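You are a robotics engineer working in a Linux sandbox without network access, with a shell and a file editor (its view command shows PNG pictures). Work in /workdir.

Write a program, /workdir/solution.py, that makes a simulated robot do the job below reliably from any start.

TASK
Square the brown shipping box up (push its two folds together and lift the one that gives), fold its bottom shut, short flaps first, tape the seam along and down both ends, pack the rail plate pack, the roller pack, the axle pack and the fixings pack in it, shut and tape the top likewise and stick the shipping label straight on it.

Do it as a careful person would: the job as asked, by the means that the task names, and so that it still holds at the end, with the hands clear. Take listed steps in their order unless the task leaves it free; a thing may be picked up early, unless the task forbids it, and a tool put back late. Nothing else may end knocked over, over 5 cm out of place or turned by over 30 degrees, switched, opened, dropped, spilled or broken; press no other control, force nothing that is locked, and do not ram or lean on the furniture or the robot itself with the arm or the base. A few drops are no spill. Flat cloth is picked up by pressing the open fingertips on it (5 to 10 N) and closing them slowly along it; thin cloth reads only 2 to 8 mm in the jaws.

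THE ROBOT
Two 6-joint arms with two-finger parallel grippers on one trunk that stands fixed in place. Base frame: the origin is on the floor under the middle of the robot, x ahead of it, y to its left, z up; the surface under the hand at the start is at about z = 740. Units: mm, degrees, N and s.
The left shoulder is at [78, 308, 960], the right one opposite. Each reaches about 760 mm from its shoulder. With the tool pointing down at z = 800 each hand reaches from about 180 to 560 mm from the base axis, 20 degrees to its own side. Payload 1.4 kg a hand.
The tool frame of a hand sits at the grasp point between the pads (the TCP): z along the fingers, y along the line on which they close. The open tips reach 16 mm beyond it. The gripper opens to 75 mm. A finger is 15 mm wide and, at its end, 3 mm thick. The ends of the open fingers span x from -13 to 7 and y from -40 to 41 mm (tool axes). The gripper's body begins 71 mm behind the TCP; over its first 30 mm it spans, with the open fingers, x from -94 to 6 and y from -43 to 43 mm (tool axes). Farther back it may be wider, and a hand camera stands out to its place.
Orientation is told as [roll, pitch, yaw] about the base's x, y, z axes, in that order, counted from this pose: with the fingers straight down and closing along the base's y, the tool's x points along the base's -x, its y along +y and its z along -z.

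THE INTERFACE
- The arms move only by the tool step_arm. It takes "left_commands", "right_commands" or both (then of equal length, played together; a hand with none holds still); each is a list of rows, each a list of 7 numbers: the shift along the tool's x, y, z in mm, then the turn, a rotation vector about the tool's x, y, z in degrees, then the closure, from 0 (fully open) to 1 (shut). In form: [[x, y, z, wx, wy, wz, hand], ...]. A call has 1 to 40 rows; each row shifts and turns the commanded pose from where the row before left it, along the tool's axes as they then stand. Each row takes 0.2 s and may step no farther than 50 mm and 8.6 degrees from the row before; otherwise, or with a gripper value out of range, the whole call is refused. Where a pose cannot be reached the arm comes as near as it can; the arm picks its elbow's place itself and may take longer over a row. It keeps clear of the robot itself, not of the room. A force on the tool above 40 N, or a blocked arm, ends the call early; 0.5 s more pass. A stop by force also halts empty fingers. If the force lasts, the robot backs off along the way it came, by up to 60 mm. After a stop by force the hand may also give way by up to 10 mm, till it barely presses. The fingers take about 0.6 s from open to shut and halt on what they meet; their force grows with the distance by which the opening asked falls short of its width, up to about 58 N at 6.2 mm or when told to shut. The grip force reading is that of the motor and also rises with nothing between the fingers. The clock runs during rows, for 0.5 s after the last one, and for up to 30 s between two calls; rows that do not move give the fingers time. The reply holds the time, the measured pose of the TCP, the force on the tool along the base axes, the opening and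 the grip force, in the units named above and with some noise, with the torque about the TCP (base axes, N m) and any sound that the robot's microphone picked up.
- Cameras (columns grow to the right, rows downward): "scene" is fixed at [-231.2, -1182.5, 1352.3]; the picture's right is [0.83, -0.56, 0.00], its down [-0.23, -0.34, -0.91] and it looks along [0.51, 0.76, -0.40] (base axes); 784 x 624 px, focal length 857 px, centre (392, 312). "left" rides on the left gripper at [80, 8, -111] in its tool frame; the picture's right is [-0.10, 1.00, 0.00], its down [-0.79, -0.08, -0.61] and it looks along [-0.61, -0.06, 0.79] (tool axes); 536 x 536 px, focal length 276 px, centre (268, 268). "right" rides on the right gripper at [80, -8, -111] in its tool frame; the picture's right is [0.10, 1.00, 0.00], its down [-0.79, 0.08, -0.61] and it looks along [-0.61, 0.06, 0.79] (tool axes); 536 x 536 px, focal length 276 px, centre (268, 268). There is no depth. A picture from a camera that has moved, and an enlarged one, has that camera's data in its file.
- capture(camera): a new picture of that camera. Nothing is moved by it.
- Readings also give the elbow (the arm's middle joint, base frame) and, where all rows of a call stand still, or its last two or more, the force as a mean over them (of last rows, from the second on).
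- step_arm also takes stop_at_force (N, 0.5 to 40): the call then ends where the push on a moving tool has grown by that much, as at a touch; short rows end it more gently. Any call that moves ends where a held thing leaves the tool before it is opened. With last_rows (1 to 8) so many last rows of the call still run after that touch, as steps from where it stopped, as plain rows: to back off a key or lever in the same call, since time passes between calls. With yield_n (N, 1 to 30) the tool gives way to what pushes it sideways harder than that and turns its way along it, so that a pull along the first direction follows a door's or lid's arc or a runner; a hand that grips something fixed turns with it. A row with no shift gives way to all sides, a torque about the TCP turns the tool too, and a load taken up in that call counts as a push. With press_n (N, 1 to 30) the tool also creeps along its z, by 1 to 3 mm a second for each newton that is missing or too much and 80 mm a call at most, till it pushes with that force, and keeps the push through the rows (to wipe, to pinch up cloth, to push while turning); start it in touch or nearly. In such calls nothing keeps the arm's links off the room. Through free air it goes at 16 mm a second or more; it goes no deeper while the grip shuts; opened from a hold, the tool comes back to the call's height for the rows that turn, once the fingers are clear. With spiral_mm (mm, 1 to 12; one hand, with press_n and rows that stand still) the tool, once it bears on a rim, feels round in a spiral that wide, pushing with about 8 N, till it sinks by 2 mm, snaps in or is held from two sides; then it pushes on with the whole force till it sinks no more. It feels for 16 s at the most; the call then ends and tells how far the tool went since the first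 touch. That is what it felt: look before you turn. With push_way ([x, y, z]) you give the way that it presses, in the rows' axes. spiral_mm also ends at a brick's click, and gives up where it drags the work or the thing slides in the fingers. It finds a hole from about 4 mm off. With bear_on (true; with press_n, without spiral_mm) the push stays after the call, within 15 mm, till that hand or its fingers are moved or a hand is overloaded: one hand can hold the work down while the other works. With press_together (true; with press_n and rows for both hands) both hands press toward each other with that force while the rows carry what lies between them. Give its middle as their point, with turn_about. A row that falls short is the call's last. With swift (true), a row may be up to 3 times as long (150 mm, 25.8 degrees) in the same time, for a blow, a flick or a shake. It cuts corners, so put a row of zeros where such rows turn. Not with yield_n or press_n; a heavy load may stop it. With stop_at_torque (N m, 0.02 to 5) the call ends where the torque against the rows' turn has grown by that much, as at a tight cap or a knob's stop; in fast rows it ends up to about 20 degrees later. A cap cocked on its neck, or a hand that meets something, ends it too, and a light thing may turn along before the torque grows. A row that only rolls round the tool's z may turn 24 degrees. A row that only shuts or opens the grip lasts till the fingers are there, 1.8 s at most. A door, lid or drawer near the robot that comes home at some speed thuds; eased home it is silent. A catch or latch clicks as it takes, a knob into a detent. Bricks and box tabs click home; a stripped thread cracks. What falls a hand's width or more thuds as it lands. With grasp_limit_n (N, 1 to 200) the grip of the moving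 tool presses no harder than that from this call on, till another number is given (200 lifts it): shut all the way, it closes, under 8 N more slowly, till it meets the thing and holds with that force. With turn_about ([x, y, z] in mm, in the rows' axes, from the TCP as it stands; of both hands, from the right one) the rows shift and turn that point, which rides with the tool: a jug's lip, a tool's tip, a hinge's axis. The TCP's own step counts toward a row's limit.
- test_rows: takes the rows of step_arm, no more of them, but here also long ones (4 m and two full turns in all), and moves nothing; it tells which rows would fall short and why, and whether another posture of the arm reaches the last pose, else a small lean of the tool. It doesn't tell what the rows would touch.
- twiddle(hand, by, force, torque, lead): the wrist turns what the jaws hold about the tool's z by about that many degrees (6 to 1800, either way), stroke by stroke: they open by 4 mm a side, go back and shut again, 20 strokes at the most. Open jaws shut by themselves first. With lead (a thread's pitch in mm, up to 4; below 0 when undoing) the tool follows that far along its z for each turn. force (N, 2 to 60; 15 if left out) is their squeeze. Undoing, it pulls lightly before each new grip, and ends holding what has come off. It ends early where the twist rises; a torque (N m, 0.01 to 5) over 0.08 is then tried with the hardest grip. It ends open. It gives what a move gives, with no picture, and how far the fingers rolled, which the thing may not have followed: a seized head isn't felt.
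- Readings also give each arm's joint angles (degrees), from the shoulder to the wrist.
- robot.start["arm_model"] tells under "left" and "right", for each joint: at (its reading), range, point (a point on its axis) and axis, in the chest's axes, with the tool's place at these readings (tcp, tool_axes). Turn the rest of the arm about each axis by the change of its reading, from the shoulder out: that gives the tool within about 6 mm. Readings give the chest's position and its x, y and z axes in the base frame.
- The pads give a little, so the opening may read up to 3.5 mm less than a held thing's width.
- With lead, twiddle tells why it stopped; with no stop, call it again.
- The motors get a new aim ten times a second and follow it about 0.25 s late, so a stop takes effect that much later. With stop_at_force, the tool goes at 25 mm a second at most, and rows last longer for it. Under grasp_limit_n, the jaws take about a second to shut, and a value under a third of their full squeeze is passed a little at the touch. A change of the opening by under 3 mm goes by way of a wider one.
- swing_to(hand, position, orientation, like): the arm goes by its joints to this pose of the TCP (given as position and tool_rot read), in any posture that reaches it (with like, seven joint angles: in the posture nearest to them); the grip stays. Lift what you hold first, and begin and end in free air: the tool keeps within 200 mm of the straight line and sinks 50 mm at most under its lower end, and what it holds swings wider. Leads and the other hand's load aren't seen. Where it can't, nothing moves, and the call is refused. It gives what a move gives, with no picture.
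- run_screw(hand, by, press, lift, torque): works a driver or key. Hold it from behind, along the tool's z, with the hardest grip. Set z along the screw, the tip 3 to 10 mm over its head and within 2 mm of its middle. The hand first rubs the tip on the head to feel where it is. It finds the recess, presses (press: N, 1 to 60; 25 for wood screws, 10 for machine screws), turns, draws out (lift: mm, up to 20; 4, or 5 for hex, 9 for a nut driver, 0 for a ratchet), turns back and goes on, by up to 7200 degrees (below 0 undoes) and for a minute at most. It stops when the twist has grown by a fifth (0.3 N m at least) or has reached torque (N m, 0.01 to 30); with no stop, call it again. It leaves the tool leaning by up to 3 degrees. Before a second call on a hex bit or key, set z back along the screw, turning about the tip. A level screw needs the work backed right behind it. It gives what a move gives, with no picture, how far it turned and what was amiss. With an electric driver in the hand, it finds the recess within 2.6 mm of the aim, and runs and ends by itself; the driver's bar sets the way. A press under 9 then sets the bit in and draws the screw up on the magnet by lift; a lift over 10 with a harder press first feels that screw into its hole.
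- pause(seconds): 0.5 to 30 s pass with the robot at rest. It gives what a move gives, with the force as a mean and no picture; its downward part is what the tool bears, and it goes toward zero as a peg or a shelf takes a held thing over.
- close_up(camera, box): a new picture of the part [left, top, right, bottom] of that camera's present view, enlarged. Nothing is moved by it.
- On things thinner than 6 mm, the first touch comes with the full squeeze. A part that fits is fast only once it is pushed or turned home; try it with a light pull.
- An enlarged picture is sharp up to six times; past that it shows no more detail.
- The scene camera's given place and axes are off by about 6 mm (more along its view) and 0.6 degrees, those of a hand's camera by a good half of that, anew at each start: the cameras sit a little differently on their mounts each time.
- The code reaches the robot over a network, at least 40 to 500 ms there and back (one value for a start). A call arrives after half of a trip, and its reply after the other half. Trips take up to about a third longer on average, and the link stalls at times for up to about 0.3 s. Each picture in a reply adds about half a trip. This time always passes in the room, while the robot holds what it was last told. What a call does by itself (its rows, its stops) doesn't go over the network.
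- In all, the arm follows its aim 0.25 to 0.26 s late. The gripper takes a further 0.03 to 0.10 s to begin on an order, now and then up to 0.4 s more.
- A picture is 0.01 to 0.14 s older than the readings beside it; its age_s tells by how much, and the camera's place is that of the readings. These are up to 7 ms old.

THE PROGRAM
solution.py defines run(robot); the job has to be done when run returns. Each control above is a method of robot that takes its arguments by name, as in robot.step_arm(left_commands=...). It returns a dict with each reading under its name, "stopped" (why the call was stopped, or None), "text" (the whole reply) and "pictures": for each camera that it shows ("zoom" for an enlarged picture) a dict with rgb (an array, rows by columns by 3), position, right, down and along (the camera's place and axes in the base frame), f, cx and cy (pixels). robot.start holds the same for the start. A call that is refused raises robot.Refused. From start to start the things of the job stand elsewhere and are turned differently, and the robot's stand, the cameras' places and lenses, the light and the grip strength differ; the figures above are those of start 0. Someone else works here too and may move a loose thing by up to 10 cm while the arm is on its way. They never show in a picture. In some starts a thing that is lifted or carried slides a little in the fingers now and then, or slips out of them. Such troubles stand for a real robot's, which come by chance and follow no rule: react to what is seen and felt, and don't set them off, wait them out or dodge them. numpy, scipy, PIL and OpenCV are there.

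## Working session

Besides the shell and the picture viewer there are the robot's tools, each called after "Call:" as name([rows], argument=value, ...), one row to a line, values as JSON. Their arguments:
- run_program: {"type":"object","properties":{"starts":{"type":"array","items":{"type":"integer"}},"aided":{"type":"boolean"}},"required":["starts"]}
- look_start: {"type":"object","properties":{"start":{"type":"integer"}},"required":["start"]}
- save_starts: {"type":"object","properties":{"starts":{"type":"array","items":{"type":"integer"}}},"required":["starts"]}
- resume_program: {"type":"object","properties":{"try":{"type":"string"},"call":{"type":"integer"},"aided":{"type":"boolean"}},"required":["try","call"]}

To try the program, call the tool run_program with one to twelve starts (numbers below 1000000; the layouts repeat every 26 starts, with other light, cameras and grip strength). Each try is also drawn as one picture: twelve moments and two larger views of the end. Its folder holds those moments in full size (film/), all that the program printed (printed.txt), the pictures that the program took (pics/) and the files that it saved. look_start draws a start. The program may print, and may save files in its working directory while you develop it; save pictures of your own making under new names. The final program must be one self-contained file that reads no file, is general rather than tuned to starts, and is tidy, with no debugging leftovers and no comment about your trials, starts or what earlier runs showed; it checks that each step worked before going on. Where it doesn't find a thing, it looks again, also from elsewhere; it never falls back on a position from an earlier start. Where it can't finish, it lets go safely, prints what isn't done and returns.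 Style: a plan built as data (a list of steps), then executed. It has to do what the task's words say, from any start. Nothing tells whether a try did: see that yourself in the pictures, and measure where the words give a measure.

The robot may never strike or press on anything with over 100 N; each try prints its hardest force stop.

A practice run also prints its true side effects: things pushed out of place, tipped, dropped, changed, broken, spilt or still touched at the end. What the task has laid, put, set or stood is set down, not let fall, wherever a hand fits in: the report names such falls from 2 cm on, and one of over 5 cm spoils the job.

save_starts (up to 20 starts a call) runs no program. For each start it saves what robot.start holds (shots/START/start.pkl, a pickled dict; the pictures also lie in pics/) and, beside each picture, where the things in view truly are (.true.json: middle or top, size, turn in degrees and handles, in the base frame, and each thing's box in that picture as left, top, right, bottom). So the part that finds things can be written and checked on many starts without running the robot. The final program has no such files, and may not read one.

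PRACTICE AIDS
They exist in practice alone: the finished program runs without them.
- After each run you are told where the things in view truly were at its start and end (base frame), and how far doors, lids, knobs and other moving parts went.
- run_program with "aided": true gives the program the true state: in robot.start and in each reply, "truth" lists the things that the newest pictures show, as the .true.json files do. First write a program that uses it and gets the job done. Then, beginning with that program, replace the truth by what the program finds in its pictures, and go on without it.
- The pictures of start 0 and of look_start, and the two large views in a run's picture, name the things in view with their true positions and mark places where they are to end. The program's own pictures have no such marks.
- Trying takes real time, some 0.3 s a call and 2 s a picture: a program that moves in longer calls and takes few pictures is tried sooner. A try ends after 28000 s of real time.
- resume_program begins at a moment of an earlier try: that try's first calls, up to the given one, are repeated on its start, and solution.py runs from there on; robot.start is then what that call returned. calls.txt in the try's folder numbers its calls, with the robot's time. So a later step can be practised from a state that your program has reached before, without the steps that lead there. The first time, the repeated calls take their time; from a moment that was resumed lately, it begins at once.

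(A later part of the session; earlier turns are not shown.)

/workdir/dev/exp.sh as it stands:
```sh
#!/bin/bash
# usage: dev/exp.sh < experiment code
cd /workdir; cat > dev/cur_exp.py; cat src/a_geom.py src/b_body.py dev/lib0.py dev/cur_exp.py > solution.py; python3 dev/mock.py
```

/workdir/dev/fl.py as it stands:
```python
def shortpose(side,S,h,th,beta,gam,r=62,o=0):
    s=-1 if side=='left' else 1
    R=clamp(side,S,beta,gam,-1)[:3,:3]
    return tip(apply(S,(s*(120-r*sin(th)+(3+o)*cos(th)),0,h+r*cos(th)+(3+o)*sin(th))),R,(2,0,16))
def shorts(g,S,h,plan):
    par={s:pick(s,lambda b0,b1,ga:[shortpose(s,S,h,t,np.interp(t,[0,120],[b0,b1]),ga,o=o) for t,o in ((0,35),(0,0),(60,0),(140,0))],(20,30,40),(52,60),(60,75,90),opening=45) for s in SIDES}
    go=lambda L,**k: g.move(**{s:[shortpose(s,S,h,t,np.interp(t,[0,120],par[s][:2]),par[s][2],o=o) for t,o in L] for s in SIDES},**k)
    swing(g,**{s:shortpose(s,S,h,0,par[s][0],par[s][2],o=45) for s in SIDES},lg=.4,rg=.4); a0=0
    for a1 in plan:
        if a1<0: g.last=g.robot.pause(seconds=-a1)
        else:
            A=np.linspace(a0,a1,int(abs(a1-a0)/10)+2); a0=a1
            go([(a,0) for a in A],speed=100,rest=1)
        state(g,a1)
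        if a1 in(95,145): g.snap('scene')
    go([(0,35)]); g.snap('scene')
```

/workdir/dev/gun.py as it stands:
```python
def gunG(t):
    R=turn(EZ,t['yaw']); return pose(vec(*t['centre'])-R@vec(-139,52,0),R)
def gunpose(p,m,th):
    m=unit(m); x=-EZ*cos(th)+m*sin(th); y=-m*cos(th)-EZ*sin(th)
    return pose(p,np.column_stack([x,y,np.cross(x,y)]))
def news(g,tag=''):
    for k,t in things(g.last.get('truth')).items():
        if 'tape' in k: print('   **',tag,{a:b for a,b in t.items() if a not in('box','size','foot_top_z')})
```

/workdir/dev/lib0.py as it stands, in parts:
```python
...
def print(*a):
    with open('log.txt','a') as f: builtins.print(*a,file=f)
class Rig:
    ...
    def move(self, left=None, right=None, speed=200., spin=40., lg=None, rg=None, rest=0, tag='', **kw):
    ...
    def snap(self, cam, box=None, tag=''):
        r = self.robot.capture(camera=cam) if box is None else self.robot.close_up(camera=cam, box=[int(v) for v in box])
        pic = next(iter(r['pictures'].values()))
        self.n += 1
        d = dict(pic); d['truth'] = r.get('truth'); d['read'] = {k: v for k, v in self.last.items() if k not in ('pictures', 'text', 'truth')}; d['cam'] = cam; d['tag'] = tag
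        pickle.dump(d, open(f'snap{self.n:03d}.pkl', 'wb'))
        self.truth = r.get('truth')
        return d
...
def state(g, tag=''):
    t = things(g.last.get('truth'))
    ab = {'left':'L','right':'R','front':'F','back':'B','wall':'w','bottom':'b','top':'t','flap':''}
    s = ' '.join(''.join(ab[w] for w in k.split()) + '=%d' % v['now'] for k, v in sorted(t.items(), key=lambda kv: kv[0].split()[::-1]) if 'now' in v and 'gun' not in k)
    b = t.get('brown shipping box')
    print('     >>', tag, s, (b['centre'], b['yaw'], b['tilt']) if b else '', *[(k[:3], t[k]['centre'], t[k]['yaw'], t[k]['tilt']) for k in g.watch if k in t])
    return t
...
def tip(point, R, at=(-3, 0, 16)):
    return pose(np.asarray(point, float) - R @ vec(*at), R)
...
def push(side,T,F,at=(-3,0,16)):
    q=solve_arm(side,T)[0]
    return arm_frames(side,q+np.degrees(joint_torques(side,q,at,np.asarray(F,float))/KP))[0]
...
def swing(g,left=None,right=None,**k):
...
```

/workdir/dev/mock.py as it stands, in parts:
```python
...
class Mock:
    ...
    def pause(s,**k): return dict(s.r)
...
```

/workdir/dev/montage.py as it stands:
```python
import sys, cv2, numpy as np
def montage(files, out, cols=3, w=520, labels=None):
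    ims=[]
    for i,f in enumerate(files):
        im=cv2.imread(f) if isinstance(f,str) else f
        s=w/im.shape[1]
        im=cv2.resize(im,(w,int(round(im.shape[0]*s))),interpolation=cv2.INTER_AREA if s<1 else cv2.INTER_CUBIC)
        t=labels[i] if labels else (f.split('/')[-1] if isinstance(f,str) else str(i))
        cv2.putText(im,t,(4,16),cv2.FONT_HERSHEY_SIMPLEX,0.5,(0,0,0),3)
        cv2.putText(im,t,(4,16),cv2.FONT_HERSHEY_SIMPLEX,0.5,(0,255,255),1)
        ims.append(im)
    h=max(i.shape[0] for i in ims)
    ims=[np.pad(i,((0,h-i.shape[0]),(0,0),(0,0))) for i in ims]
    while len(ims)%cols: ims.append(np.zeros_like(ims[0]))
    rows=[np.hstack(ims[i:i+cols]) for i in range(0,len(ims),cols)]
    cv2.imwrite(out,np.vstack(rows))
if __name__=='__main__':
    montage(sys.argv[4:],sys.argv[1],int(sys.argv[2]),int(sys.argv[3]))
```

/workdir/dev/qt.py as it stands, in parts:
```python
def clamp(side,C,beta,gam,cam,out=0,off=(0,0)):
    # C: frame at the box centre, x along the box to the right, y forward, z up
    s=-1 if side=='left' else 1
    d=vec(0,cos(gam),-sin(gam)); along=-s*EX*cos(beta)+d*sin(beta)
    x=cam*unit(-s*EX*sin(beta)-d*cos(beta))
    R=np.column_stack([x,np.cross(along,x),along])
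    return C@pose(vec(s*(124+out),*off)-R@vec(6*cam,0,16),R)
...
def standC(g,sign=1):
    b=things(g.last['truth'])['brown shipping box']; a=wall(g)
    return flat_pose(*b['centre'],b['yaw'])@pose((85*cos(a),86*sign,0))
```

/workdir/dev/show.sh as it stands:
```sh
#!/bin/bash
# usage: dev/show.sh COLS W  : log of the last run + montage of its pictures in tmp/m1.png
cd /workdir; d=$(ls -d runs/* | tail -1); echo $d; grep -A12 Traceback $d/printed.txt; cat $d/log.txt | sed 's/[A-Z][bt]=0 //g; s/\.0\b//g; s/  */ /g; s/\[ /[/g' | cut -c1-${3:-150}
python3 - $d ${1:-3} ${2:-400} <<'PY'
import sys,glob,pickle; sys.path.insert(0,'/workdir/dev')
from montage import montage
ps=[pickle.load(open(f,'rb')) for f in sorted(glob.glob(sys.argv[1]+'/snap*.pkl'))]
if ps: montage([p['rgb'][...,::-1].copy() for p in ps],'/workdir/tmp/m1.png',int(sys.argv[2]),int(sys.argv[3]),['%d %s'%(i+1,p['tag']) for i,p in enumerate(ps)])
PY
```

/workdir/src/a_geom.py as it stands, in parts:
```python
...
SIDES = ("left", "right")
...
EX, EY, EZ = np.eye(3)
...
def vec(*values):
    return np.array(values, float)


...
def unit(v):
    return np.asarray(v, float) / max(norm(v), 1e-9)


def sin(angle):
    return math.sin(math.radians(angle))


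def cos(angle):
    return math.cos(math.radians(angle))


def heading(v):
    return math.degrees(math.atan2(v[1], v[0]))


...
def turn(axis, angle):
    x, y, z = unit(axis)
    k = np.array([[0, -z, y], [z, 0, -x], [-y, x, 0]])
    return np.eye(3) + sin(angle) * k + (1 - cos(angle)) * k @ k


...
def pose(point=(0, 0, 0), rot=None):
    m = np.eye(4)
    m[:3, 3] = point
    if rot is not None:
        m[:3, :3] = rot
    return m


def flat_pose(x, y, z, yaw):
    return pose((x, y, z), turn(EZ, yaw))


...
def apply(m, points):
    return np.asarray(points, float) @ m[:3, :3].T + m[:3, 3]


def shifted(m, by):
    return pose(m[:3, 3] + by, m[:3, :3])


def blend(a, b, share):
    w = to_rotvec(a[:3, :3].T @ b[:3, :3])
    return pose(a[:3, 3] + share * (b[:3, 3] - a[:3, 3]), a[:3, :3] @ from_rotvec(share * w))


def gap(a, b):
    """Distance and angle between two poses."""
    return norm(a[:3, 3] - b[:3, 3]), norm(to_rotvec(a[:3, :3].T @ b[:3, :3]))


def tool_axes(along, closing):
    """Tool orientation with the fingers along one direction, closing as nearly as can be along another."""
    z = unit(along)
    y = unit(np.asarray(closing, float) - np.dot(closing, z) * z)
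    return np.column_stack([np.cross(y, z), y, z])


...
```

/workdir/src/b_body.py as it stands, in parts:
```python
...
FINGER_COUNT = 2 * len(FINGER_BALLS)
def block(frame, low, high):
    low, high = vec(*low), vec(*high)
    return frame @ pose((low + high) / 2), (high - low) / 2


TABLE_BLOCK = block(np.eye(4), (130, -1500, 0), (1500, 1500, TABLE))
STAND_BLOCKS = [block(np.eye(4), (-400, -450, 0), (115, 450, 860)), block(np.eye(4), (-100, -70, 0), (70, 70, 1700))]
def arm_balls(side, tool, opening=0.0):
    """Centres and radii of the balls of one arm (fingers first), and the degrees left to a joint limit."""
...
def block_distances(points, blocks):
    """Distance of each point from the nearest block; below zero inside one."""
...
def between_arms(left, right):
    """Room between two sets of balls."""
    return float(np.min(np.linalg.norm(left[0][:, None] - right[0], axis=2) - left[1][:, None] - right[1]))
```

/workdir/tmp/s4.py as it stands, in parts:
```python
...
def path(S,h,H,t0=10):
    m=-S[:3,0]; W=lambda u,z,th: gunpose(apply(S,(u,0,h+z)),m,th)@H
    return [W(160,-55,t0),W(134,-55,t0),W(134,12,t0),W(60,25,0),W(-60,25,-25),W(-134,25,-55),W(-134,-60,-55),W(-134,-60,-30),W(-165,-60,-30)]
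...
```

```bash
cd /workdir && grep '\*\*' runs/014_start10/log.txt | cut -c1-200 | head -5; cat >> dev/fl.py <<'E'
def carry(g,A,B,z=135,par=(30,22,1),f=8):
    RL=lambda S: S[:3,:3]@tool_axes((cos(45),.2,-sin(45)),(-1,0,0))
    def both(L):
        out=dict(left=[],right=[])
        for t,dz,o,n in L:
            S=blend(A,B,t); Q=S[:3,:3]; C=S@pose((0,0,z+dz))
            out['left'].append(push('left',tip(apply(C,(-124-o,0,0)),RL(S)),Q@(n,0,0)))
            out['right'].append(push('right',clamp('right',C,40,75,-1,o),Q@(-n,0,0)))
        return out
    swing(g,**both([(0,60,50,0),(0,0,40,0)]),lg=1,rg=0,tag='near')
    g.move(**both([(0,0,0,0),(0,0,0,f)]),speed=60,rest=2,tag='clamp'); state(g)
    g.move(**both([(t,25,0,f) for t in np.linspace(0,1,5)]+[(1,-3,0,f)]),speed=80,spin=20); state(g)
    g.move(**both([(1,-3,0,0),(1,0,50,0),(1,90,50,0)]),speed=80); state(g)
def longpose(side,S,h,th,r=66,o=0,u=32,beta=60):
    s=-1 if side=='left' else 1; k=-s    # left takes the far flap
    R=S[:3,:3]@tool_axes((-s*cos(beta),0.25,-sin(beta)),(-1,0,0))
    return tip(apply(S,(s*u,k*(85-r*sin(th)+(3+o)*cos(th)),h+r*cos(th)+(3+o)*sin(th))),R,(k*7*max(0,cos(th)),0,16))
def longs(g,S,h,plan):
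    go=lambda L,**k: g.move(**{s:[longpose(s,S,h,t,o=o,r=r) for t,o,r in L] for s in SIDES},**k)
    swing(g,**{s:shifted(longpose(s,S,h,0,o=40),S[:3,0]*(-130 if s=='left' else 130)) for s in SIDES},lg=1,rg=1); a0=0
    go([(0,40,66)],tag='side'); g.snap('scene')
    for a1 in plan:
        if a1<0: g.last=g.robot.pause(seconds=-a1)
        else:
            A=np.linspace(a0,a1,int(abs(a1-a0)/10)+2); a0=a1
            go([(a,0,66) for a in A],speed=100,rest=1,tag='L%d'%a1 if a1>80 else '')
        state(g,a1)
        if a1 in(95,120): g.snap('scene')
    go([(10,30,110)]); g.snap('scene')
E
( cat dev/sq.py dev/gun.py dev/qt.py dev/fl.py; cat <<'E'
def run(robot):
    g=Rig(robot); A=flat_pose(394,-95,740,-112); B=flat_pose(400,-100,740,-78)
    carry(g,A,B); S=standC(g); S[2,3]=740; print(S[:3,3],heading(S[:3,0]))
    if abs(heading(S[:3,0])+78)>25: S=B
    longs(g,S,186,(50,95,10,95,-20,10,120,-20,10))
E
) | FROM=/workdir/runs/028_start2/last.pkl dev/exp.sh
```

```text
   **  {'name': 'red tape gun', 'centre': [419.0, -541.0, 769.0], 'yaw': 10.0, 'tilt': 0, 'handles': [[330.0, -574.0, 769.0]]}
   **  {'name': 'red tape gun', 'centre': [433.0, -548.0, 769.0], 'yaw': 40.0, 'tilt': 0, 'handles': [[373.0, -622.0, 769.0]]}
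   **  {'name': 'red tape gun', 'centre': [432.0, -545.0, 769.0], 'yaw': 40.0, 'tilt': 0, 'handles': [[371.0, -618.0, 769.0]]}
   **  {'name': 'red tape gun', 'centre': [424.0, -546.0, 865.0], 'yaw': 41.0, 'tilt': 3, 'handles': [[364.0, -620.0, 869.0]]}
   **  {'name': 'red tape gun', 'centre': [448.0, -340.0, 970.0], 'yaw': -116.0, 'tilt': 84, 'handles': [[466.0, -293.0, 1050.0]]}
  !! unreachable  right 13 16 -1.7038978504399154 [  -4.6   24.4  100.    67.6   57.1 -119.7]
  !! unreachable  right 6 13 -12.838466692032284 [ -14.    32.6   93.4   70.8   49.6 -130.8]
  !! unreachable  right 0 16 -6.596280827173715 [ -14.1   26.1   81.    88.5   48.6 -124.6]
  !! unreachable side left 3 4 -4.365531715585291 [-29.8  59.6  14.5  75.  -11.5 -40.8]
  !! unreachable  left 0 10 0.004037392350937807 [-30.8  59.1  14.5  75.3 -11.  -41.7]
  !! unreachable  left 1 2 -8.019315696899355 [-32.1  54.   14.5  80.2 -10.3 -42.8]
```

```bash
cd /workdir && python3 - <<'E'
s=open('dev/fl.py').read()
s=s.replace("k=-s    # left takes the far flap","k=s")
s=s.replace("R=S[:3,:3]@tool_axes((-s*cos(beta),0.25,-sin(beta)),(-1,0,0))","R=S[:3,:3]@tool_axes((-s*cos(beta),0.3 if k>0 else .1,-sin(beta)),(-1,0,0))")
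s=s.replace("(k*7*max(0,cos(th)),0,16))","((7 if k>0 else -18)*max(0,cos(th)),0,16))")
s=s.replace("clamp('right',C,40,75,-1,o)","clamp('right',C,40,55,-1,o)")
open('dev/fl.py','w').write(s)
E
( cat dev/sq.py dev/gun.py dev/qt.py dev/fl.py; cat <<'E'
def run(robot):
    g=Rig(robot); A=flat_pose(394,-95,740,-112); B=flat_pose(400,-100,740,-78)
    carry(g,A,B); S=standC(g); S[2,3]=740; print(S[:3,3],heading(S[:3,0]))
    if abs(heading(S[:3,0])+78)>25: S=B
    longs(g,S,186,(50,95,10,95,-20,10,120,-20,10))
E
) | FROM=/workdir/runs/028_start2/last.pkl dev/exp.sh
```

```text
  !! unreachable  right 14 16 -6.472952192239077 [  -7.3   15.6  121.4   40.4   63.6 -124.5]
  !! unreachable  right 8 13 -21.637105869121996 [ -17.5   20.8  108.4   56.9   58.  -139.6]
  !! unreachable  right 0 16 -13.609002218141882 [ -16.5   19.    94.7   71.    56.4 -131.6]
  !! unreachable side right 3 4 -5.638224893568577 [12.6 58.9 14.5 87.2 28.4  0.7]
  !! unreachable  right 1 2 -6.647679199008337 [12.7 52.8 14.5 93.3 28.4  0.7]
```

```bash
cd /workdir && sed -i "s/clamp('right',C,40,55,-1,o)/clamp('right',C,30,112,1,o)/; s/0.3 if k>0/0.45 if k>0/" dev/fl.py
( cat dev/sq.py dev/gun.py dev/qt.py dev/fl.py; cat <<'E'
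def run(robot):
    g=Rig(robot); A=flat_pose(394,-95,740,-112); B=flat_pose(395,-100,740,-78)
    carry(g,A,B); S=standC(g); S[2,3]=740; print(S[:3,3],heading(S[:3,0]))
    if abs(heading(S[:3,0])+78)>25: S=B
    longs(g,S,186,(50,95,10,95,-20,10,120,-20,10))
E
) | FROM=/workdir/runs/028_start2/last.pkl dev/exp.sh
```

```text
  !! unreachable  right 13 16 -16.86897171823348 [-10.9  60.9  66.  104.9  47.   56.4]
  !! unreachable  right 12 13 -36.26640367302906 [-18.8  64.4  43.9 124.3  40.4  51.4]
  !! unreachable  right 0 24 -34.7671636119305 [-18.1  64.1  42.6 122.8  40.   48.6]
```

```bash
cd /workdir && sed -i "s/clamp('right',C,30,112,1,o)/clamp('right',C,35,80,1,o)/" dev/fl.py
( cat dev/sq.py dev/gun.py dev/qt.py dev/fl.py; cat <<'E'
def run(robot):
    g=Rig(robot); A=flat_pose(394,-95,740,-112); B=flat_pose(395,-100,740,-78)
    carry(g,A,B); S=standC(g); S[2,3]=740; print(S[:3,3],heading(S[:3,0]))
    if abs(heading(S[:3,0])+78)>25: S=B
    longs(g,S,186,(50,95,10,95,-20,10,120,-20,10))
E
) | FROM=/workdir/runs/028_start2/last.pkl dev/exp.sh
```

```text
  !! unreachable  right 12 13 -9.37754946781736 [-20.3  47.6  67.   97.4  48.2  37.9]
  !! unreachable  right 0 16 -8.521447547913908 [-19.1  48.   64.2  96.5  47.3  34.6]
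```

```bash
cd /workdir && sed -i "s/clamp('right',C,35,80,1,o)/clamp('right',C,35,60,1,o)/" dev/fl.py
( cat dev/sq.py dev/gun.py dev/qt.py dev/fl.py; cat <<'E'
def run(robot):
    g=Rig(robot); A=flat_pose(394,-95,740,-112); B=flat_pose(395,-100,740,-78)
    carry(g,A,B); S=standC(g); S[2,3]=740; print(S[:3,3],heading(S[:3,0]))
    if abs(heading(S[:3,0])+78)>25 or gap(S,B)[0]>60: S=B
    longs(g,S,186,(50,95,10,95,-20,10,120,-20,10))
E
) | FROM=/workdir/runs/028_start2/last.pkl dev/exp.sh
```

```text
reach ok
```

Call:
resume_program(try="028_start2", call=89, aided=true)

```text
start 2: the program ran to its end; ended at 543 s after 21 calls; force stops 0; side effects: none; picture: runs/029_start2/film.png
truly, at the start (base frame, mm): brown shipping box middle [428.0, -150.0, 742.0], turned -75.0 degrees; rail plate pack middle [421.0, 72.0, 754.0], turned 174.0 degrees; brown shipping box inside top [385.0, -162.0, 828.0], turned -75.0 degrees; roller pack middle [397.0, 161.0, 755.0], turned 19.0 degrees; axle pack middle [502.0, 164.0, 751.0], turned 88.0 degrees; fixings pack middle [419.0, 299.0, 757.0], turned 63.0 degrees; shipping label middle [655.0, 160.0, 815.0], turned -70.0 degrees; brown shipping box left bottom flap middle [332.0, -140.0, 749.0], turned to 0.0 degrees (shut 90.0, open 0.0); brown shipping box front bottom flap middle [338.0, -175.0, 742.0], turned to 0.0 degrees (shut 90.0, open 0.0); brown shipping box left wall middle [419.0, -116.0, 749.0], turned to 2.0 degrees (shut 90.0, open 0.0); brown shipping box left top flap middle [506.0, -93.0, 749.0], turned to 0.0 degrees (shut 90.0, open 0.0); brown shipping box front top flap middle [519.0, -126.0, 742.0], turned to 0.0 degrees (shut 90.0, open 0.0); brown shipping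 box back bottom flap middle [382.0, -339.0, 752.0], turned to 0.0 degrees (shut 90.0, open 0.0); brown shipping box back wall middle [473.0, -314.0, 752.0], turned to 178.0 degrees (shut 90.0, open 0.0); brown shipping box right bottom flap middle [395.0, -372.0, 745.0], turned to -0.0 degrees (shut 90.0, open 0.0); brown shipping box right wall middle [482.0, -348.0, 745.0], turned to 2.0 degrees (shut 90.0, open 0.0)
truly, at the end (base frame, mm): brown shipping box middle [397.0, -97.0, 876.0], turned -115.0 degrees; rail plate pack middle [308.0, 291.0, 754.0], turned -122.0 degrees; roller pack middle [397.0, 161.0, 755.0], turned 19.0 degrees; axle pack middle [502.0, 164.0, 751.0], turned 88.0 degrees; fixings pack middle [419.0, 299.0, 757.0], turned 63.0 degrees; shipping label middle [655.0, 160.0, 815.0], turned -70.0 degrees; brown shipping box front bottom flap middle [398.0, -97.0, 970.0], turned to 1.5 degrees (shut 90.0, open 0.0); brown shipping box back bottom flap middle [554.0, -170.0, 970.0], turned to 0.2 degrees (shut 90.0, open 0.0); brown shipping box left bottom flap middle [509.0, -62.0, 927.0], turned to 84.5 degrees (shut 90.0, open 0.0); brown shipping box right bottom flap middle [441.0, -206.0, 935.0], turned to 73.8 degrees (shut 90.0, open 0.0); brown shipping box back wall middle [554.0, -170.0, 876.0], turned to 89.6 degrees (shut 90.0, open 0.0); brown shipping box left wall middle [527.0, -23.0, 876.0], turned to 90.4 degrees (shut 90.0, open 0.0); brown shipping box right wall middle [424.0, -244.0, 876.0], turned to 90.4 degrees (shut 90.0, open 0.0); brown shipping box front top flap middle [395.0, -97.0, 783.0], turned to -1.6 degrees (shut 90.0, open 0.0); brown shipping box back top flap middle [553.0, -169.0, 783.0], turned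 to 1.3 degrees (shut 90.0, open 0.0); brown shipping box left top flap middle [527.0, -23.0, 787.0], turned to -0.0 degrees (shut 90.0, open 0.0)
truly, parts that move: brown shipping box left bottom flap turns from 90 (shut) to 0 (open) degrees: 0 at the start, 0 to 140.3 on the way, 84.5 at the end; brown shipping box front bottom flap turns from 90 (shut) to 0 (open) degrees: 0 at the start, -3.4 to 14 on the way, 1.5 at the end; brown shipping box left wall turns from 90 (shut) to 0 (open) degrees: 2 at the start, 2 to 97 on the way, 90.4 at the end; brown shipping box left top flap turns from 90 (shut) to 0 (open) degrees: 0 at the start, 0 to 0 on the way, -0 at the end; brown shipping box front top flap turns from 90 (shut) to 0 (open) degrees: 0 at the start, -12 to 3.1 on the way, -1.6 at the end; brown shipping box back bottom flap turns from 90 (shut) to 0 (open) degrees: 0 at the start, -1.5 to 8.2 on the way, 0.2 at the end; brown shipping box back wall turns from 90 (shut) to 0 (open) degrees: 178 at the start, 83 to 178 on the way, 89.6 at the end; brown shipping box right bottom flap turns from 90 (shut) to 0 (open) degrees: -0 at the start, -0 to 122.4 on the way, 73.8 at the end
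```

```bash
cd /workdir && dev/show.sh 2 520 130
```

```text
runs/029_start2
466 near l at 455,69,889 err 1,0,3 F -1,1,0 w0
466 near r at 324,-260,881 err -1,1,3 F 0,0,2 w75
469 clamp l at 430,23,889 err 13,18,-10 F 2,4,-1 w0
469 clamp r at 338,-219,885 err 3,-6,-3 F -2,-4,-1 w75
 >> Bb=-1 Fb=-1 Lb=84 Rb=73 Ft=1 Bw=92 Lw=87 Rw=87 ([310, -67, 877], -111, 90)
473 l at 365,28,890 err -3,23,-19 F -2,6,0 w0
473 r at 424,-232,898 err 12,-12,16 F 1,-5,3 w75
 >> Bb=-1 Fb=-1 Lb=84 Rb=73 Bw=89 Lw=90 Rw=90 ([321, -112, 876], -81, 90)
 >> Bb=-1 Fb=-1 Lb=84 Rb=73 Bw=89 Lw=90 Rw=90 ([321, -112, 876], -81, 90)
[405.8 -97.4 740. ] -81
480 r at 553,-242,997 err -5,3,-10 F 2,0,0 w0
481 side l at 253,-78,1006 err -1,3,2 F -1,4,-2 w0
481 side r at 539,-114,1017 err 1,3,9 F -4,-1,-2 w0
484 l at 306,-64,1010 err -45,1,26 F -10,4,6 w0
484 r at 491,-149,996 err 45,-18,10 F 8,-2,0 w0
 >> 50 Bb=8 Fb=9 Lb=84 Rb=74 Bt=1 Ft=-1 Bw=90 Lw=89 Rw=89 ([319, -101, 876], -96, 90)
486 L95 l at 323,-66,1008 err -56,-5,70 F -13,8,20 w0
486 L95 r at 507,-152,989 err 83,-18,53 F 12,-4,7 w0
 >> 95 Bb=8 Fb=10 Lb=84 Rb=74 Bt=10 Ft=-12 Bw=90 Lw=89 Rw=89 ([334, -103, 875], -96, 90)
488 r at 494,-133,1012 err 7,-9,5 F -2,-1,0 w0
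 >> 10 Bb=4 Fb=5 Lb=84 Rb=73 Bw=89 Lw=90 Rw=90 ([322, -101, 876], -97, 90)
491 L95 l at 380,-71,983 err 1,-10,46 F -5,3,10 w0
491 L95 r at 444,-133,954 err 19,2,18 F 4,-2,4 w0
 >> 95 Fb=12 Lb=84 Rb=74 Bt=4 Ft=-3 Bw=91 Lw=88 Rw=88 ([388, -99, 876], -108, 90)
 >> -20 Fb=12 Lb=84 Rb=74 Bt=4 Ft=-3 Bw=91 Lw=88 Rw=88 ([389, -99, 876], -108, 90)
 >> 10 Fb=1 Lb=84 Rb=73 Bt=2 Bw=91 Lw=89 Rw=89 ([385, -98, 876], -109, 90)
518 L120 l at 393,-78,973 err 21,-16,64 F -4,4,14 w0
518 L120 r at 466,-131,948 err 35,2,40 F 3,-2,8 w0
 >> 120 Fb=13 Lb=84 Rb=73 Bt=10 Ft=-8 Bw=91 Lw=88 Rw=88 ([403, -101, 876], -110, 90)
 >> -20 Fb=14 Lb=84 Rb=75 Bt=9 Ft=-8 Bw=91 Lw=88 Rw=88 ([402, -100, 876], -110, 90)
 >> 10 Fb=1 Lb=84 Rb=73 Bt=1 Ft=-1 Bw=89 Lw=90 Rw=90 ([397, -97, 876], -115, 90)
```

View /workdir/tmp/m1.png

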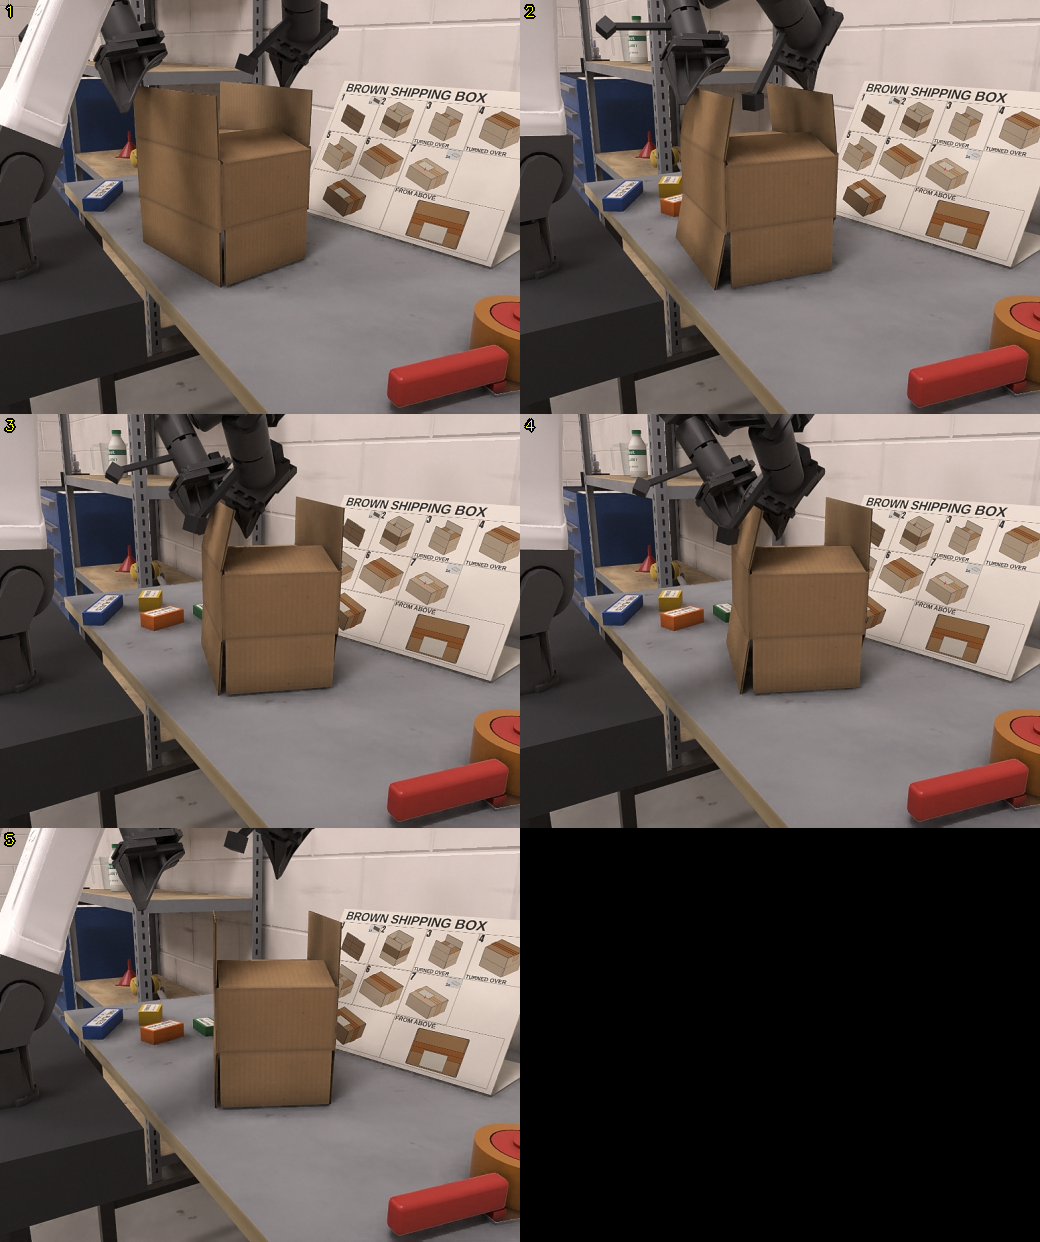

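```bash
cd /workdir
sed -n 89,98p runs/029_start2/calls.txt; grep -v '>>' runs/028_start2/log.txt | sed -n '1,40p' | cut -c1-70 | paste - - | tail -8
( cat dev/sq.py dev/gun.py dev/qt.py dev/fl.py; cat <<'E'
OFF={'left':vec(0,0,4),'right':vec(0,0,-12)}
_sp,_lp=shortpose,longpose
shortpose=lambda s,*a,**k: shifted(_sp(s,*a,**k),OFF[s])
def longpose(s,S,h,th,r=66,o=0): return shifted(_lp(s,S,h,th,r=r if r>70 else np.interp(th,[10,60],[48,62]),o=o,u=22,beta=55),OFF[s])
def run(robot):
    g=Rig(robot); S=flat_pose(406,-97,740,-81)
    g.move(**{s:shifted(g.aim[s],(0,0,40)) for s in SIDES})
    shorts(g,S,174,(150,-12,60))
    g.move(**{s:shifted(g.aim[s],(0,0,40)) for s in SIDES})
    S2=standC(g); S2[2,3]=740; print(S2[:3,3],heading(S2[:3,0]))
    if gap(S,S2)[0]<30 and gap(S,S2)[1]<10: S=S2
    longs(g,S,186,(30,50,70,95,-15,10))
E
) | FROM=/workdir/runs/028_start2/last.pkl dev/exp.sh
```

```text
89 459.4 s capture
90 466.4 s step_arm
91 469.0 s step_arm
92 472.8 s step_arm
93 475.9 s step_arm
94 479.7 s step_arm
95 481.1 s step_arm
96 481.1 s capture
97 483.7 s step_arm
98 485.7 s step_arm
  pick left 34 (40, 52, 75)	  pick right 35 (40, 52, 75)
373  l at 424,15,978 err 12,19,12 F 3,5,6 w44	373  r at 372,-182,965 err 0,-14,-2 F -1,-5,3 w45
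375  l at 423,-26,954 err 15,-5,31 F -1,0,5 w44	375  r at 387,-150,934 err 12,1,12 F 1,-1,3 w45
381  l at 416,-31,948 err 8,-10,26 F -1,1,4 w44	381  r at 385,-150,934 err 10,2,11 F 1,0,3 w45
403  l at 412,-27,918 err 3,-12,21 F 0,-2,4 w44	403  r at 390,-150,914 err 16,7,17 F 0,0,3 w45
426  l at 414,-22,902 err 1,-23,26 F 0,-4,7 w44	426  r at 386,-163,893 err 16,11,17 F 2,2,3 w45
434  l at 413,-20,899 err 0,-21,23 F -1,-5,7 w44	434  r at 383,-162,891 err 14,12,15 F 1,3,2 w45
  !! unreachable  right 7 8 -6.0002963319399925 [ -12.5   22.8   85.4   83.3   50.7 -124. ]
  !! unreachable  right 0 20 -2.473316296548788 [ -10.3   20.8   88.    79.9   51.1 -120.5]
  !! unreachable  right 2 3 -3.667062189476681 [ -11.    21.5   87.2   81.    51.  -121.7]
  !! unreachable  right 0 2 -3.667062189476681 [ -11.    21.3   82.9   85.5   51.  -121.7]
  !! unreachable  right 0 16 -0.4034130660239441 [ -10.5   22.8   76.4   88.4   50.1 -114.8]
```

```bash
cd /workdir && cat > dev/fl2.py <<'E'
FLAPS={'left':(180,120,80.5,-4),'right':(0,120,80.5,-4),'far':(90,85,115.5,0),'near':(-90,85,115.5,0)}
def flap_frame(S,h,name,a):
    yaw,d,w,dz=FLAPS[name]   # x outward normal, y along the hinge, z along the flap
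    return S@pose((0,0,h+dz),turn(EZ,yaw))@pose((d,0,0),turn(EY,-a))
def box_blocks(S,h,ang,skip=()):
    out=[]
    for n,(yaw,d,w,dz) in FLAPS.items():
        out.append(block(flap_frame(S,h,n,0),(-2,-w-6,-h-dz),(2,w+6,0)))
        if n not in skip: out.append(block(flap_frame(S,h,n,ang.get(n,0)),(-2,-w,0),(2,w,85)))
    return out
def pointing(tx,ty,roll):
    z=unit((math.tan(math.radians(tx)),math.tan(math.radians(ty)),-1))
    return turn(z,-roll)@tool_axes(z,-EX)
OFF={'left':vec(0,0,0),'right':vec(0,0,0)}
def on_flap(side,S,h,name,a,r,v,R,o=0):
    Fl=flap_frame(S,h,name,a); n=Fl[:3,0]
    pts=np.array([(7,3,16),(7,-3,16),(-8,3,16),(-8,-3,16)],float); d=np.min(pts@R.T@n)-vec(0,0,16)@R.T@n
    return shifted(tip(apply(Fl,(2+o-d,v,r)),R,(0,0,16)),OFF[side])
def best(side,make,*ranges,opening=0,other=None):
    top=None
    for par in itertools.product(*ranges):
        sc=99
        for i,(T,bl) in enumerate(make(*par)):
            c,r,s=arm_balls(side,T,opening); d=block_distances(c,bl+STAND_BLOCKS+[TABLE_BLOCK])-r
            sc=min(sc,s,d[FINGER_COUNT:].min(),d[8:FINGER_COUNT].min()+8)
            if other: sc=min(sc,between_arms((c,r),other[i]))
            if top and sc<top[0]: break
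        if not top or sc>top[0]: top=(sc,par)
    print('  best',side,round(top[0]),top[1]); return top[1]
def shorts2(g,S,h,top=150,hold=12):
    P={}
    for s,k in (('left',1),('right',-1)):
        def at(a,o,t0,t1,ty,ro,v,s=s,k=k): return on_flap(s,S,h,s,a,np.interp(a,[0,60,140],[58,62,66]),v,S[:3,:3]@pointing(k*np.interp(a,[0,120],[t0,t1]),ty,ro),o)
        par=best(s,lambda *p:[(at(a,o,*p),box_blocks(S,h,{s:a})) for a,o in ((140,0),(0,0),(70,0),(0,35))],(35,50),(10,25),(0,15),(-90,-60,60,90),(-20,0,20))
        P[s]=lambda a,o=0,at=at,par=par: at(a,o,*par)
    def go(L,**k): g.move(**{s:[push(s,P[s](min(a,140),o),-flap_frame(S,h,s,a)[:3,0]*f) for a,o,f in L] for s in SIDES},**k)
    swing(g,**{s:P[s](0,45) for s in SIDES},lg=1,rg=1)
    go([(a,0,min(a/20,2)) for a in range(0,141,10)]+[(140,0,4)],speed=100,rest=2,tag='in'); state(g); g.snap('scene')
    g.last=g.robot.pause(seconds=hold); state(g)
    go([(a,0,0) for a in (120,100,80,60)]+[(40,40,0)],speed=100); state(g)
def longs2(g,S,h,hold=15):
    who={'left':'near','right':'far'}; P={}; other=None; K=((90,0),(0,0),(45,0),(0,35))
    for s,k in (('right',-1),('left',1)):
        def at(a,o,tx,t0,t1,ro,v,s=s,k=k): return on_flap(s,S,h,who[s],a,np.interp(a,[0,60],[55,60]),-v,S[:3,:3]@pointing(k*tx,np.interp(a,[0,90],[t0,t1]),ro),o)
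        par=best(s,lambda *p:[(at(a,o,*p),box_blocks(S,h,{'left':90,'right':90},skip=('near','far'))+box_blocks(S,h,{'left':90,'right':90,'near':max(a,25),'far':max(a,25)})) for a,o in K],(35,45),(10,25,40),(0,15,30),(-90,-60,-30,0,30,60,90),(15,),other=other)
        P[s]=lambda a,o=0,at=at,par=par: at(a,o,*par); other=[arm_balls(s,P[s](*q))[:2] for q in K]
    def go(L,**k): g.move(**{s:[push(s,P[s](a,o),-flap_frame(S,h,who[s],a)[:3,0]*f) for a,o,f in L] for s in SIDES},**k)
    swing(g,**{s:shifted(P[s](0,45),S[:3,0]*(-150 if s=='left' else 150)) for s in SIDES},lg=1,rg=1)
    go([(0,45,0)],tag='side'); g.snap('scene')
    for L in ([(0,0,0),(15,0,3)],[(25,0,6)],[(35,0,6)],[(50,0,4),(70,0,4),(90,0,4)]):
        go(L,speed=100,rest=2,tag='L%d'%L[-1][0]); state(g)
    g.snap('scene'); g.last=g.robot.pause(seconds=hold); state(g)
    go([(70,0,0),(50,0,0),(45,30,0)],speed=100); state(g); g.snap('scene')
E
( cat dev/sq.py dev/gun.py dev/qt.py dev/fl2.py; cat <<'E'
OFF={'left':vec(0,0,6),'right':vec(0,0,-10)}
def run(robot):
    g=Rig(robot); S=flat_pose(406,-97,740,-81)
    shorts2(g,S,186)
    longs2(g,S,186)
E
) | FROM=/workdir/runs/028_start2/last.pkl dev/exp.sh; grep best /tmp/mock/log.txt
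```

```text
reach ok
  best left 29 (50, 10, 15, -90, -20)
  best right 16 (35, 10, 15, 60, 0)
  best right 17 (35, 25, 0, 30, 15)
  best left 38 (35, 25, 30, -90, 15)
```

Call:
resume_program(try="029_start2", call=93, aided=true)

```text
start 2: the program ran to its end; ended at 527 s after 16 calls; force stops 0; side effects: none; picture: runs/030_start2/film.png
truly, at the start (base frame, mm): brown shipping box middle [428.0, -150.0, 742.0], turned -75.0 degrees; rail plate pack middle [421.0, 72.0, 754.0], turned 174.0 degrees; brown shipping box inside top [385.0, -162.0, 828.0], turned -75.0 degrees; roller pack middle [397.0, 161.0, 755.0], turned 19.0 degrees; axle pack middle [502.0, 164.0, 751.0], turned 88.0 degrees; fixings pack middle [419.0, 299.0, 757.0], turned 63.0 degrees; shipping label middle [655.0, 160.0, 815.0], turned -70.0 degrees; brown shipping box left bottom flap middle [332.0, -140.0, 749.0], turned to 0.0 degrees (shut 90.0, open 0.0); brown shipping box front bottom flap middle [338.0, -175.0, 742.0], turned to 0.0 degrees (shut 90.0, open 0.0); brown shipping box left wall middle [419.0, -116.0, 749.0], turned to 2.0 degrees (shut 90.0, open 0.0); brown shipping box left top flap middle [506.0, -93.0, 749.0], turned to 0.0 degrees (shut 90.0, open 0.0); brown shipping box front top flap middle [519.0, -126.0, 742.0], turned to 0.0 degrees (shut 90.0, open 0.0); brown shipping box back bottom flap middle [382.0, -339.0, 752.0], turned to 0.0 degrees (shut 90.0, open 0.0); brown shipping box back wall middle [473.0, -314.0, 752.0], turned to 178.0 degrees (shut 90.0, open 0.0); brown shipping box right bottom flap middle [395.0, -372.0, 745.0], turned to -0.0 degrees (shut 90.0, open 0.0); brown shipping box right wall middle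 [482.0, -348.0, 745.0], turned to 2.0 degrees (shut 90.0, open 0.0)
truly, at the end (base frame, mm): brown shipping box middle [374.0, -98.0, 876.0], turned -102.0 degrees; rail plate pack middle [308.0, 291.0, 754.0], turned -122.0 degrees; brown shipping box inside top [459.0, -116.0, 921.0], turned -102.0 degrees; roller pack middle [397.0, 161.0, 755.0], turned 19.0 degrees; fixings pack middle [419.0, 299.0, 757.0], turned 63.0 degrees; brown shipping box left bottom flap middle [476.0, -38.0, 928.0], turned to 83.9 degrees (shut 90.0, open 0.0); brown shipping box front bottom flap middle [375.0, -98.0, 970.0], turned to 1.4 degrees (shut 90.0, open 0.0); brown shipping box back wall middle [545.0, -133.0, 876.0], turned to 89.5 degrees (shut 90.0, open 0.0); brown shipping box right bottom flap middle [442.0, -194.0, 935.0], turned to 73.9 degrees (shut 90.0, open 0.0); brown shipping box back bottom flap middle [545.0, -133.0, 970.0], turned to -1.3 degrees (shut 90.0, open 0.0); brown shipping box left wall middle [485.0, 4.0, 876.0], turned to 90.5 degrees (shut 90.0, open 0.0); brown shipping box front top flap middle [374.0, -98.0, 783.0], turned to -0.0 degrees (shut 90.0, open 0.0); brown shipping box right wall middle [434.0, -234.0, 876.0], turned to 90.5 degrees (shut 90.0, open 0.0); brown shipping box back top flap middle [543.0, -132.0, 783.0], turned to 1.5 degrees (shut 90.0, open 0.0); brown shipping box left top flap middle [485.0, 4.0, 787.0], turned to -0.0 degrees (shut 90.0, open 0.0); brown shipping box right top flap middle [434.0, -234.0, 787.0], turned to -0.0 degrees (shut 90.0, open 0.0)
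truly, parts that move: brown shipping box left bottom flap turns from 90 (shut) to 0 (open) degrees: 0 at the start, 0 to 100.4 on the way, 83.9 at the end; brown shipping box front bottom flap turns from 90 (shut) to 0 (open) degrees: 0 at the start, -1.5 to 2 on the way, 1.4 at the end; brown shipping box left wall turns from 90 (shut) to 0 (open) degrees: 2 at the start, 2 to 92.2 on the way, 90.5 at the end; brown shipping box left top flap turns from 90 (shut) to 0 (open) degrees: 0 at the start, 0 to 0 on the way, -0 at the end; brown shipping box front top flap turns from 90 (shut) to 0 (open) degrees: 0 at the start, -1.7 to 1.1 on the way, -0 at the end; brown shipping box back bottom flap turns from 90 (shut) to 0 (open) degrees: 0 at the start, -3.3 to 0 on the way, -1.3 at the end; brown shipping box back wall turns from 90 (shut) to 0 (open) degrees: 178 at the start, 87.8 to 178 on the way, 89.5 at the end; brown shipping box right bottom flap turns from 90 (shut) to 0 (open) degrees: -0 at the start, -0 to 121.5 on the way, 73.9 at the end
```

```bash
cd /workdir && dev/show.sh 2 480 130
```

```text
runs/030_start2
 best left 29 (50, 10, 15, -90, -20)
 best right 16 (35, 10, 15, 60, 0)
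 STOPPED in stopped in row 14 (left hand): the arm was blocked (hand on the other arm); the commanded pose is now the measured one
485 in l at 408,-13,944 err 0,0,0 F 2,-2,1 w0
485 in r at 413,-173,930 err 0,0,0 F 0,-1,1 w0
 >> Bb=-1 Fb=-1 Lb=93 Rb=93 Bw=90 Lw=89 Rw=89 ([322, -111, 876], -80, 90)
 >> Bb=-1 Fb=-1 Lb=93 Rb=93 Bt=1 Bw=90 Lw=89 Rw=89 ([322, -111, 876], -80, 90)
 TEXT ['left hand out of reach, approached as far as the arm can: row 1 (row 1: the arm would meet the other arm; short by 3 mm an
498 l at 408,-12,939 err 5,-41,-76 F -3,6,0 w0
498 r at 415,-175,923 err -6,44,-78 F -3,-6,2 w0
 >> Bb=-1 Fb=-1 Lb=100 Rb=100 Bt=1 Bw=90 Lw=89 Rw=89 ([322, -111, 876], -80, 90)
 best right 17 (35, 25, 0, 30, 15)
 best left 38 (35, 25, 30, -90, 15)
501 l at 243,-15,933 err 5,-67,-67 F 1,-4,1 w0
501 r at 553,-205,926 err -12,43,-57 F 1,0,4 w0
 TEXT ['left hand out of reach, approached as far as the arm can: row 3 (row 3: the arm would meet the other arm; short by 27 mm a
502 side l at 264,-92,904 err 2,3,-95 F 0,1,0 w0
502 side r at 560,-107,915 err 19,-7,-68 F 3,-1,4 w0
505 L15 l at 326,-72,908 err -7,8,-93 F -1,0,1 w0
505 L15 r at 483,-112,893 err 19,-2,-84 F 0,0,2 w0
 >> Bb=-3 Fb=-1 Lb=84 Rb=107 Bt=1 Bw=87 Lw=92 Rw=92 ([347, -98, 892], -82, 95)
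506 L25 l at 346,-59,906 err -5,10,-87 F 0,0,1 w0
506 L25 r at 448,-120,878 err 11,-4,-92 F 3,0,2 w0
 >> Bb=-1 Lb=84 Rb=102 Bt=1 Bw=88 Lw=91 Rw=91 ([358, -93, 876], -96, 90)
507 L35 l at 347,-55,901 err -9,11,-83 F -3,-1,0 w0
507 L35 r at 444,-122,875 err 13,-3,-90 F 0,2,1 w0
 >> Bb=-1 Fb=2 Lb=84 Rb=104 Bt=1 Bw=88 Lw=91 Rw=91 ([358, -93, 876], -98, 90)
509 L90 l at 351,-30,845 err -9,36,-81 F 0,0,0 w0
509 L90 r at 442,-132,850 err 7,-10,-71 F -3,1,7 w0
 >> Bb=-1 Fb=1 Lb=84 Rb=121 Bt=3 Ft=-1 Bw=87 Lw=92 Rw=92 ([370, -96, 877], -100, 90)
 >> Bb=-1 Fb=1 Lb=84 Rb=121 Bt=3 Ft=-1 Bw=87 Lw=92 Rw=92 ([370, -96, 877], -100, 90)
527 l at 328,-80,913 err 0,6,-98 F -1,4,-1 w0
527 r at 477,-112,900 err 0,-2,-97 F -3,-1,0 w0
 >> Bb=-1 Fb=1 Lb=83 Rb=73 Bt=1 Bw=89 Lw=90 Rw=90 ([374, -98, 876], -102, 90)
```

View /workdir/tmp/m1.png

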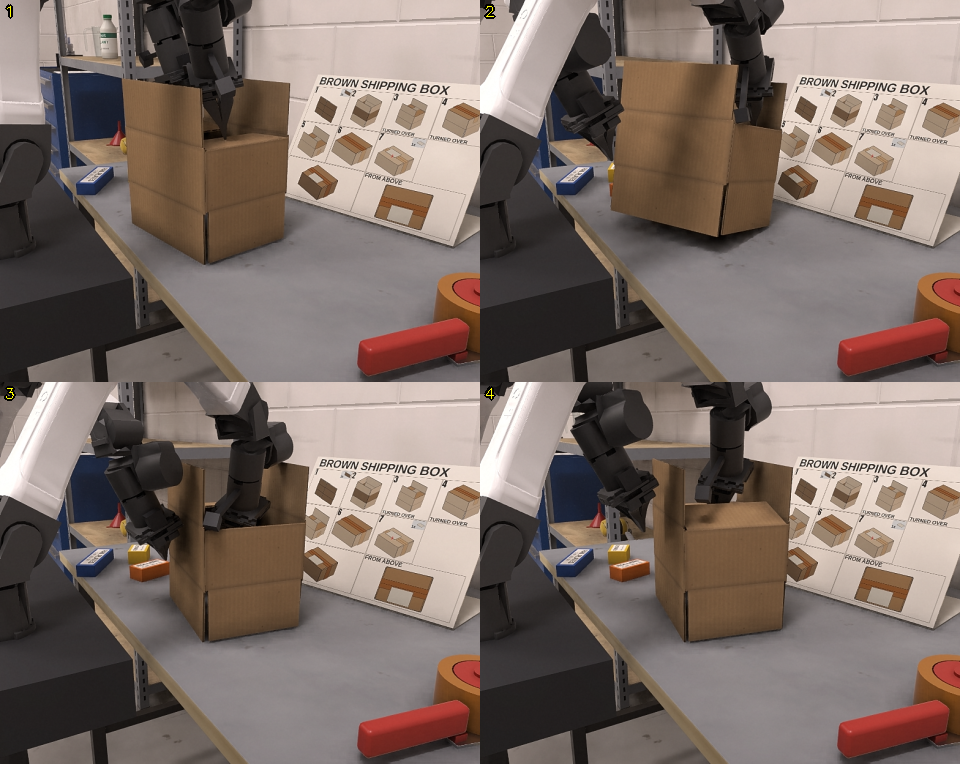

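```bash
cd /workdir && python3 - <<'E'
import sys; sys.path.insert(0,'/workdir/dev')
from vis import *
ims=[pickle.load(open(f'shots/{n}/start.pkl','rb'))['pictures']['scene']['rgb'][...,::-1].copy() for n in range(26)]
montage(ims[:25],'tmp/m1.png',5,330,[str(n) for n in range(26)])
E
cat tmp/t1.py; cat dev/montage.py
```

```text
import sys; sys.path.insert(0,'/workdir/dev')
from vis import *
from scipy.ndimage import map_coordinates
def outline(L0=-121,L1=291,c=4.5,h=50.5,w=134.5):
    return np.array([[L0+c,-w,748],[50,-w,754],[L1-c,-w,754],[L1-c,-h,754],[L1,-h,754],[L1,h,754],[L1-c,h,754],[L1-c,w,754],[50,w,754],[L0+c,w,748],[L0+c,h,748],[L0,h,748],[L0,-h,748],[L0+c,-h,748]],float)
def fit(p,B):
    O=apply(B,outline()); pts=[];tan=[]
    for a,b in zip(O,np.roll(O,-1,0)):
        n=int(norm(b-a)/8)
        for t in (np.arange(n)+.5)/max(n,1): pts.append(a+(b-a)*t); tan.append(unit(b-a))
    pts=np.array(pts);tan=np.array(tan)
    im=p['rgb'].astype(float); br=(im[...,0]-im[...,2]); val=im.max(-1)
    T0=campose(p); x=np.zeros(6)
    TT=lambda x: pose(T0[:3,3]+x[:3],from_rotvec(x[3:])@T0[:3,:3])
    for rng in (30,20,10,5,3,3):
        uv=proj(p,pts,TT(x)); t=proj(p,pts+tan,TT(x))-uv; t/=np.linalg.norm(t,axis=1)[:,None]; n=np.column_stack([-t[:,1],t[:,0]])
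        s=np.arange(-rng,rng+.01,.25); S=uv[:,None]+s[None,:,None]*n[:,None]
        f=lambda im,d: map_coordinates(im,[S[...,1]+d*n[:,None,1],S[...,0]+d*n[:,None,0]],order=1,cval=np.nan)
        g=np.nan_to_num((f(br,-1)-f(br,1))*(f(val,4)>85)); k=g.argmax(1); ok=g.max(1)>15
        tgt=S[np.arange(len(k)),k]
        r=least_squares(lambda x: np.r_[((proj(p,pts,TT(x))-tgt)*n).sum(1)[ok],x[:3]/30,x[3:]/8],x,loss='cauchy',f_scale=max(.5,rng/8)); x=r.x
    return x,TT(x),O,np.median(abs(r.fun)),ok.sum()
if __name__=='__main__':
  ims=[]
  for f in sorted(glob.glob('/workdir/runs/004_start0/snap*.pkl')):
    p=pickle.load(open(f,'rb'))
    B=flat_pose(432.3,-244,0,-61.7)
    x,T,O,e,n=fit(p,B)
    d=''
    if p['cam']!='scene':
        tcp=np.array(p['read'][p['cam']+'_position']); d=apply(T@inverse(campose(p)),tcp)-tcp
    print(f[-7:],p['cam'],x,round(e,2),n,'tcp err',d)
    im=p['rgb'][...,::-1].copy()
    cv2.polylines(im,[proj(p,O).round().astype(np.int32)],True,(0,0,255),1)
    cv2.polylines(im,[proj(p,O,T).round().astype(np.int32)],True,(0,255,0),1)
    ims.append(im)
  montage([ims[i] for i in (0,1,2,7,8,9)],'/workdir/tmp/m1.png',3,500)
  print([t['name'] for t in p['truth']])
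import sys, cv2, numpy as np
def montage(files, out, cols=3, w=520, labels=None):
    ims=[]
    for i,f in enumerate(files):
        im=cv2.imread(f) if isinstance(f,str) else f
        s=w/im.shape[1]
        im=cv2.resize(im,(w,int(round(im.shape[0]*s))),interpolation=cv2.INTER_AREA if s<1 else cv2.INTER_CUBIC)
        t=labels[i] if labels else (f.split('/')[-1] if isinstance(f,str) else str(i))
        cv2.putText(im,t,(4,16),cv2.FONT_HERSHEY_SIMPLEX,0.5,(0,0,0),3)
        cv2.putText(im,t,(4,16),cv2.FONT_HERSHEY_SIMPLEX,0.5,(0,255,255),1)
        ims.append(im)
    h=max(i.shape[0] for i in ims)
    ims=[np.pad(i,((0,h-i.shape[0]),(0,0),(0,0))) for i in ims]
    while len(ims)%cols: ims.append(np.zeros_like(ims[0]))
    rows=[np.hstack(ims[i:i+cols]) for i in range(0,len(ims),cols)]
    cv2.imwrite(out,np.vstack(rows))
if __name__=='__main__':
    montage(sys.argv[4:],sys.argv[1],int(sys.argv[2]),int(sys.argv[3]))
```

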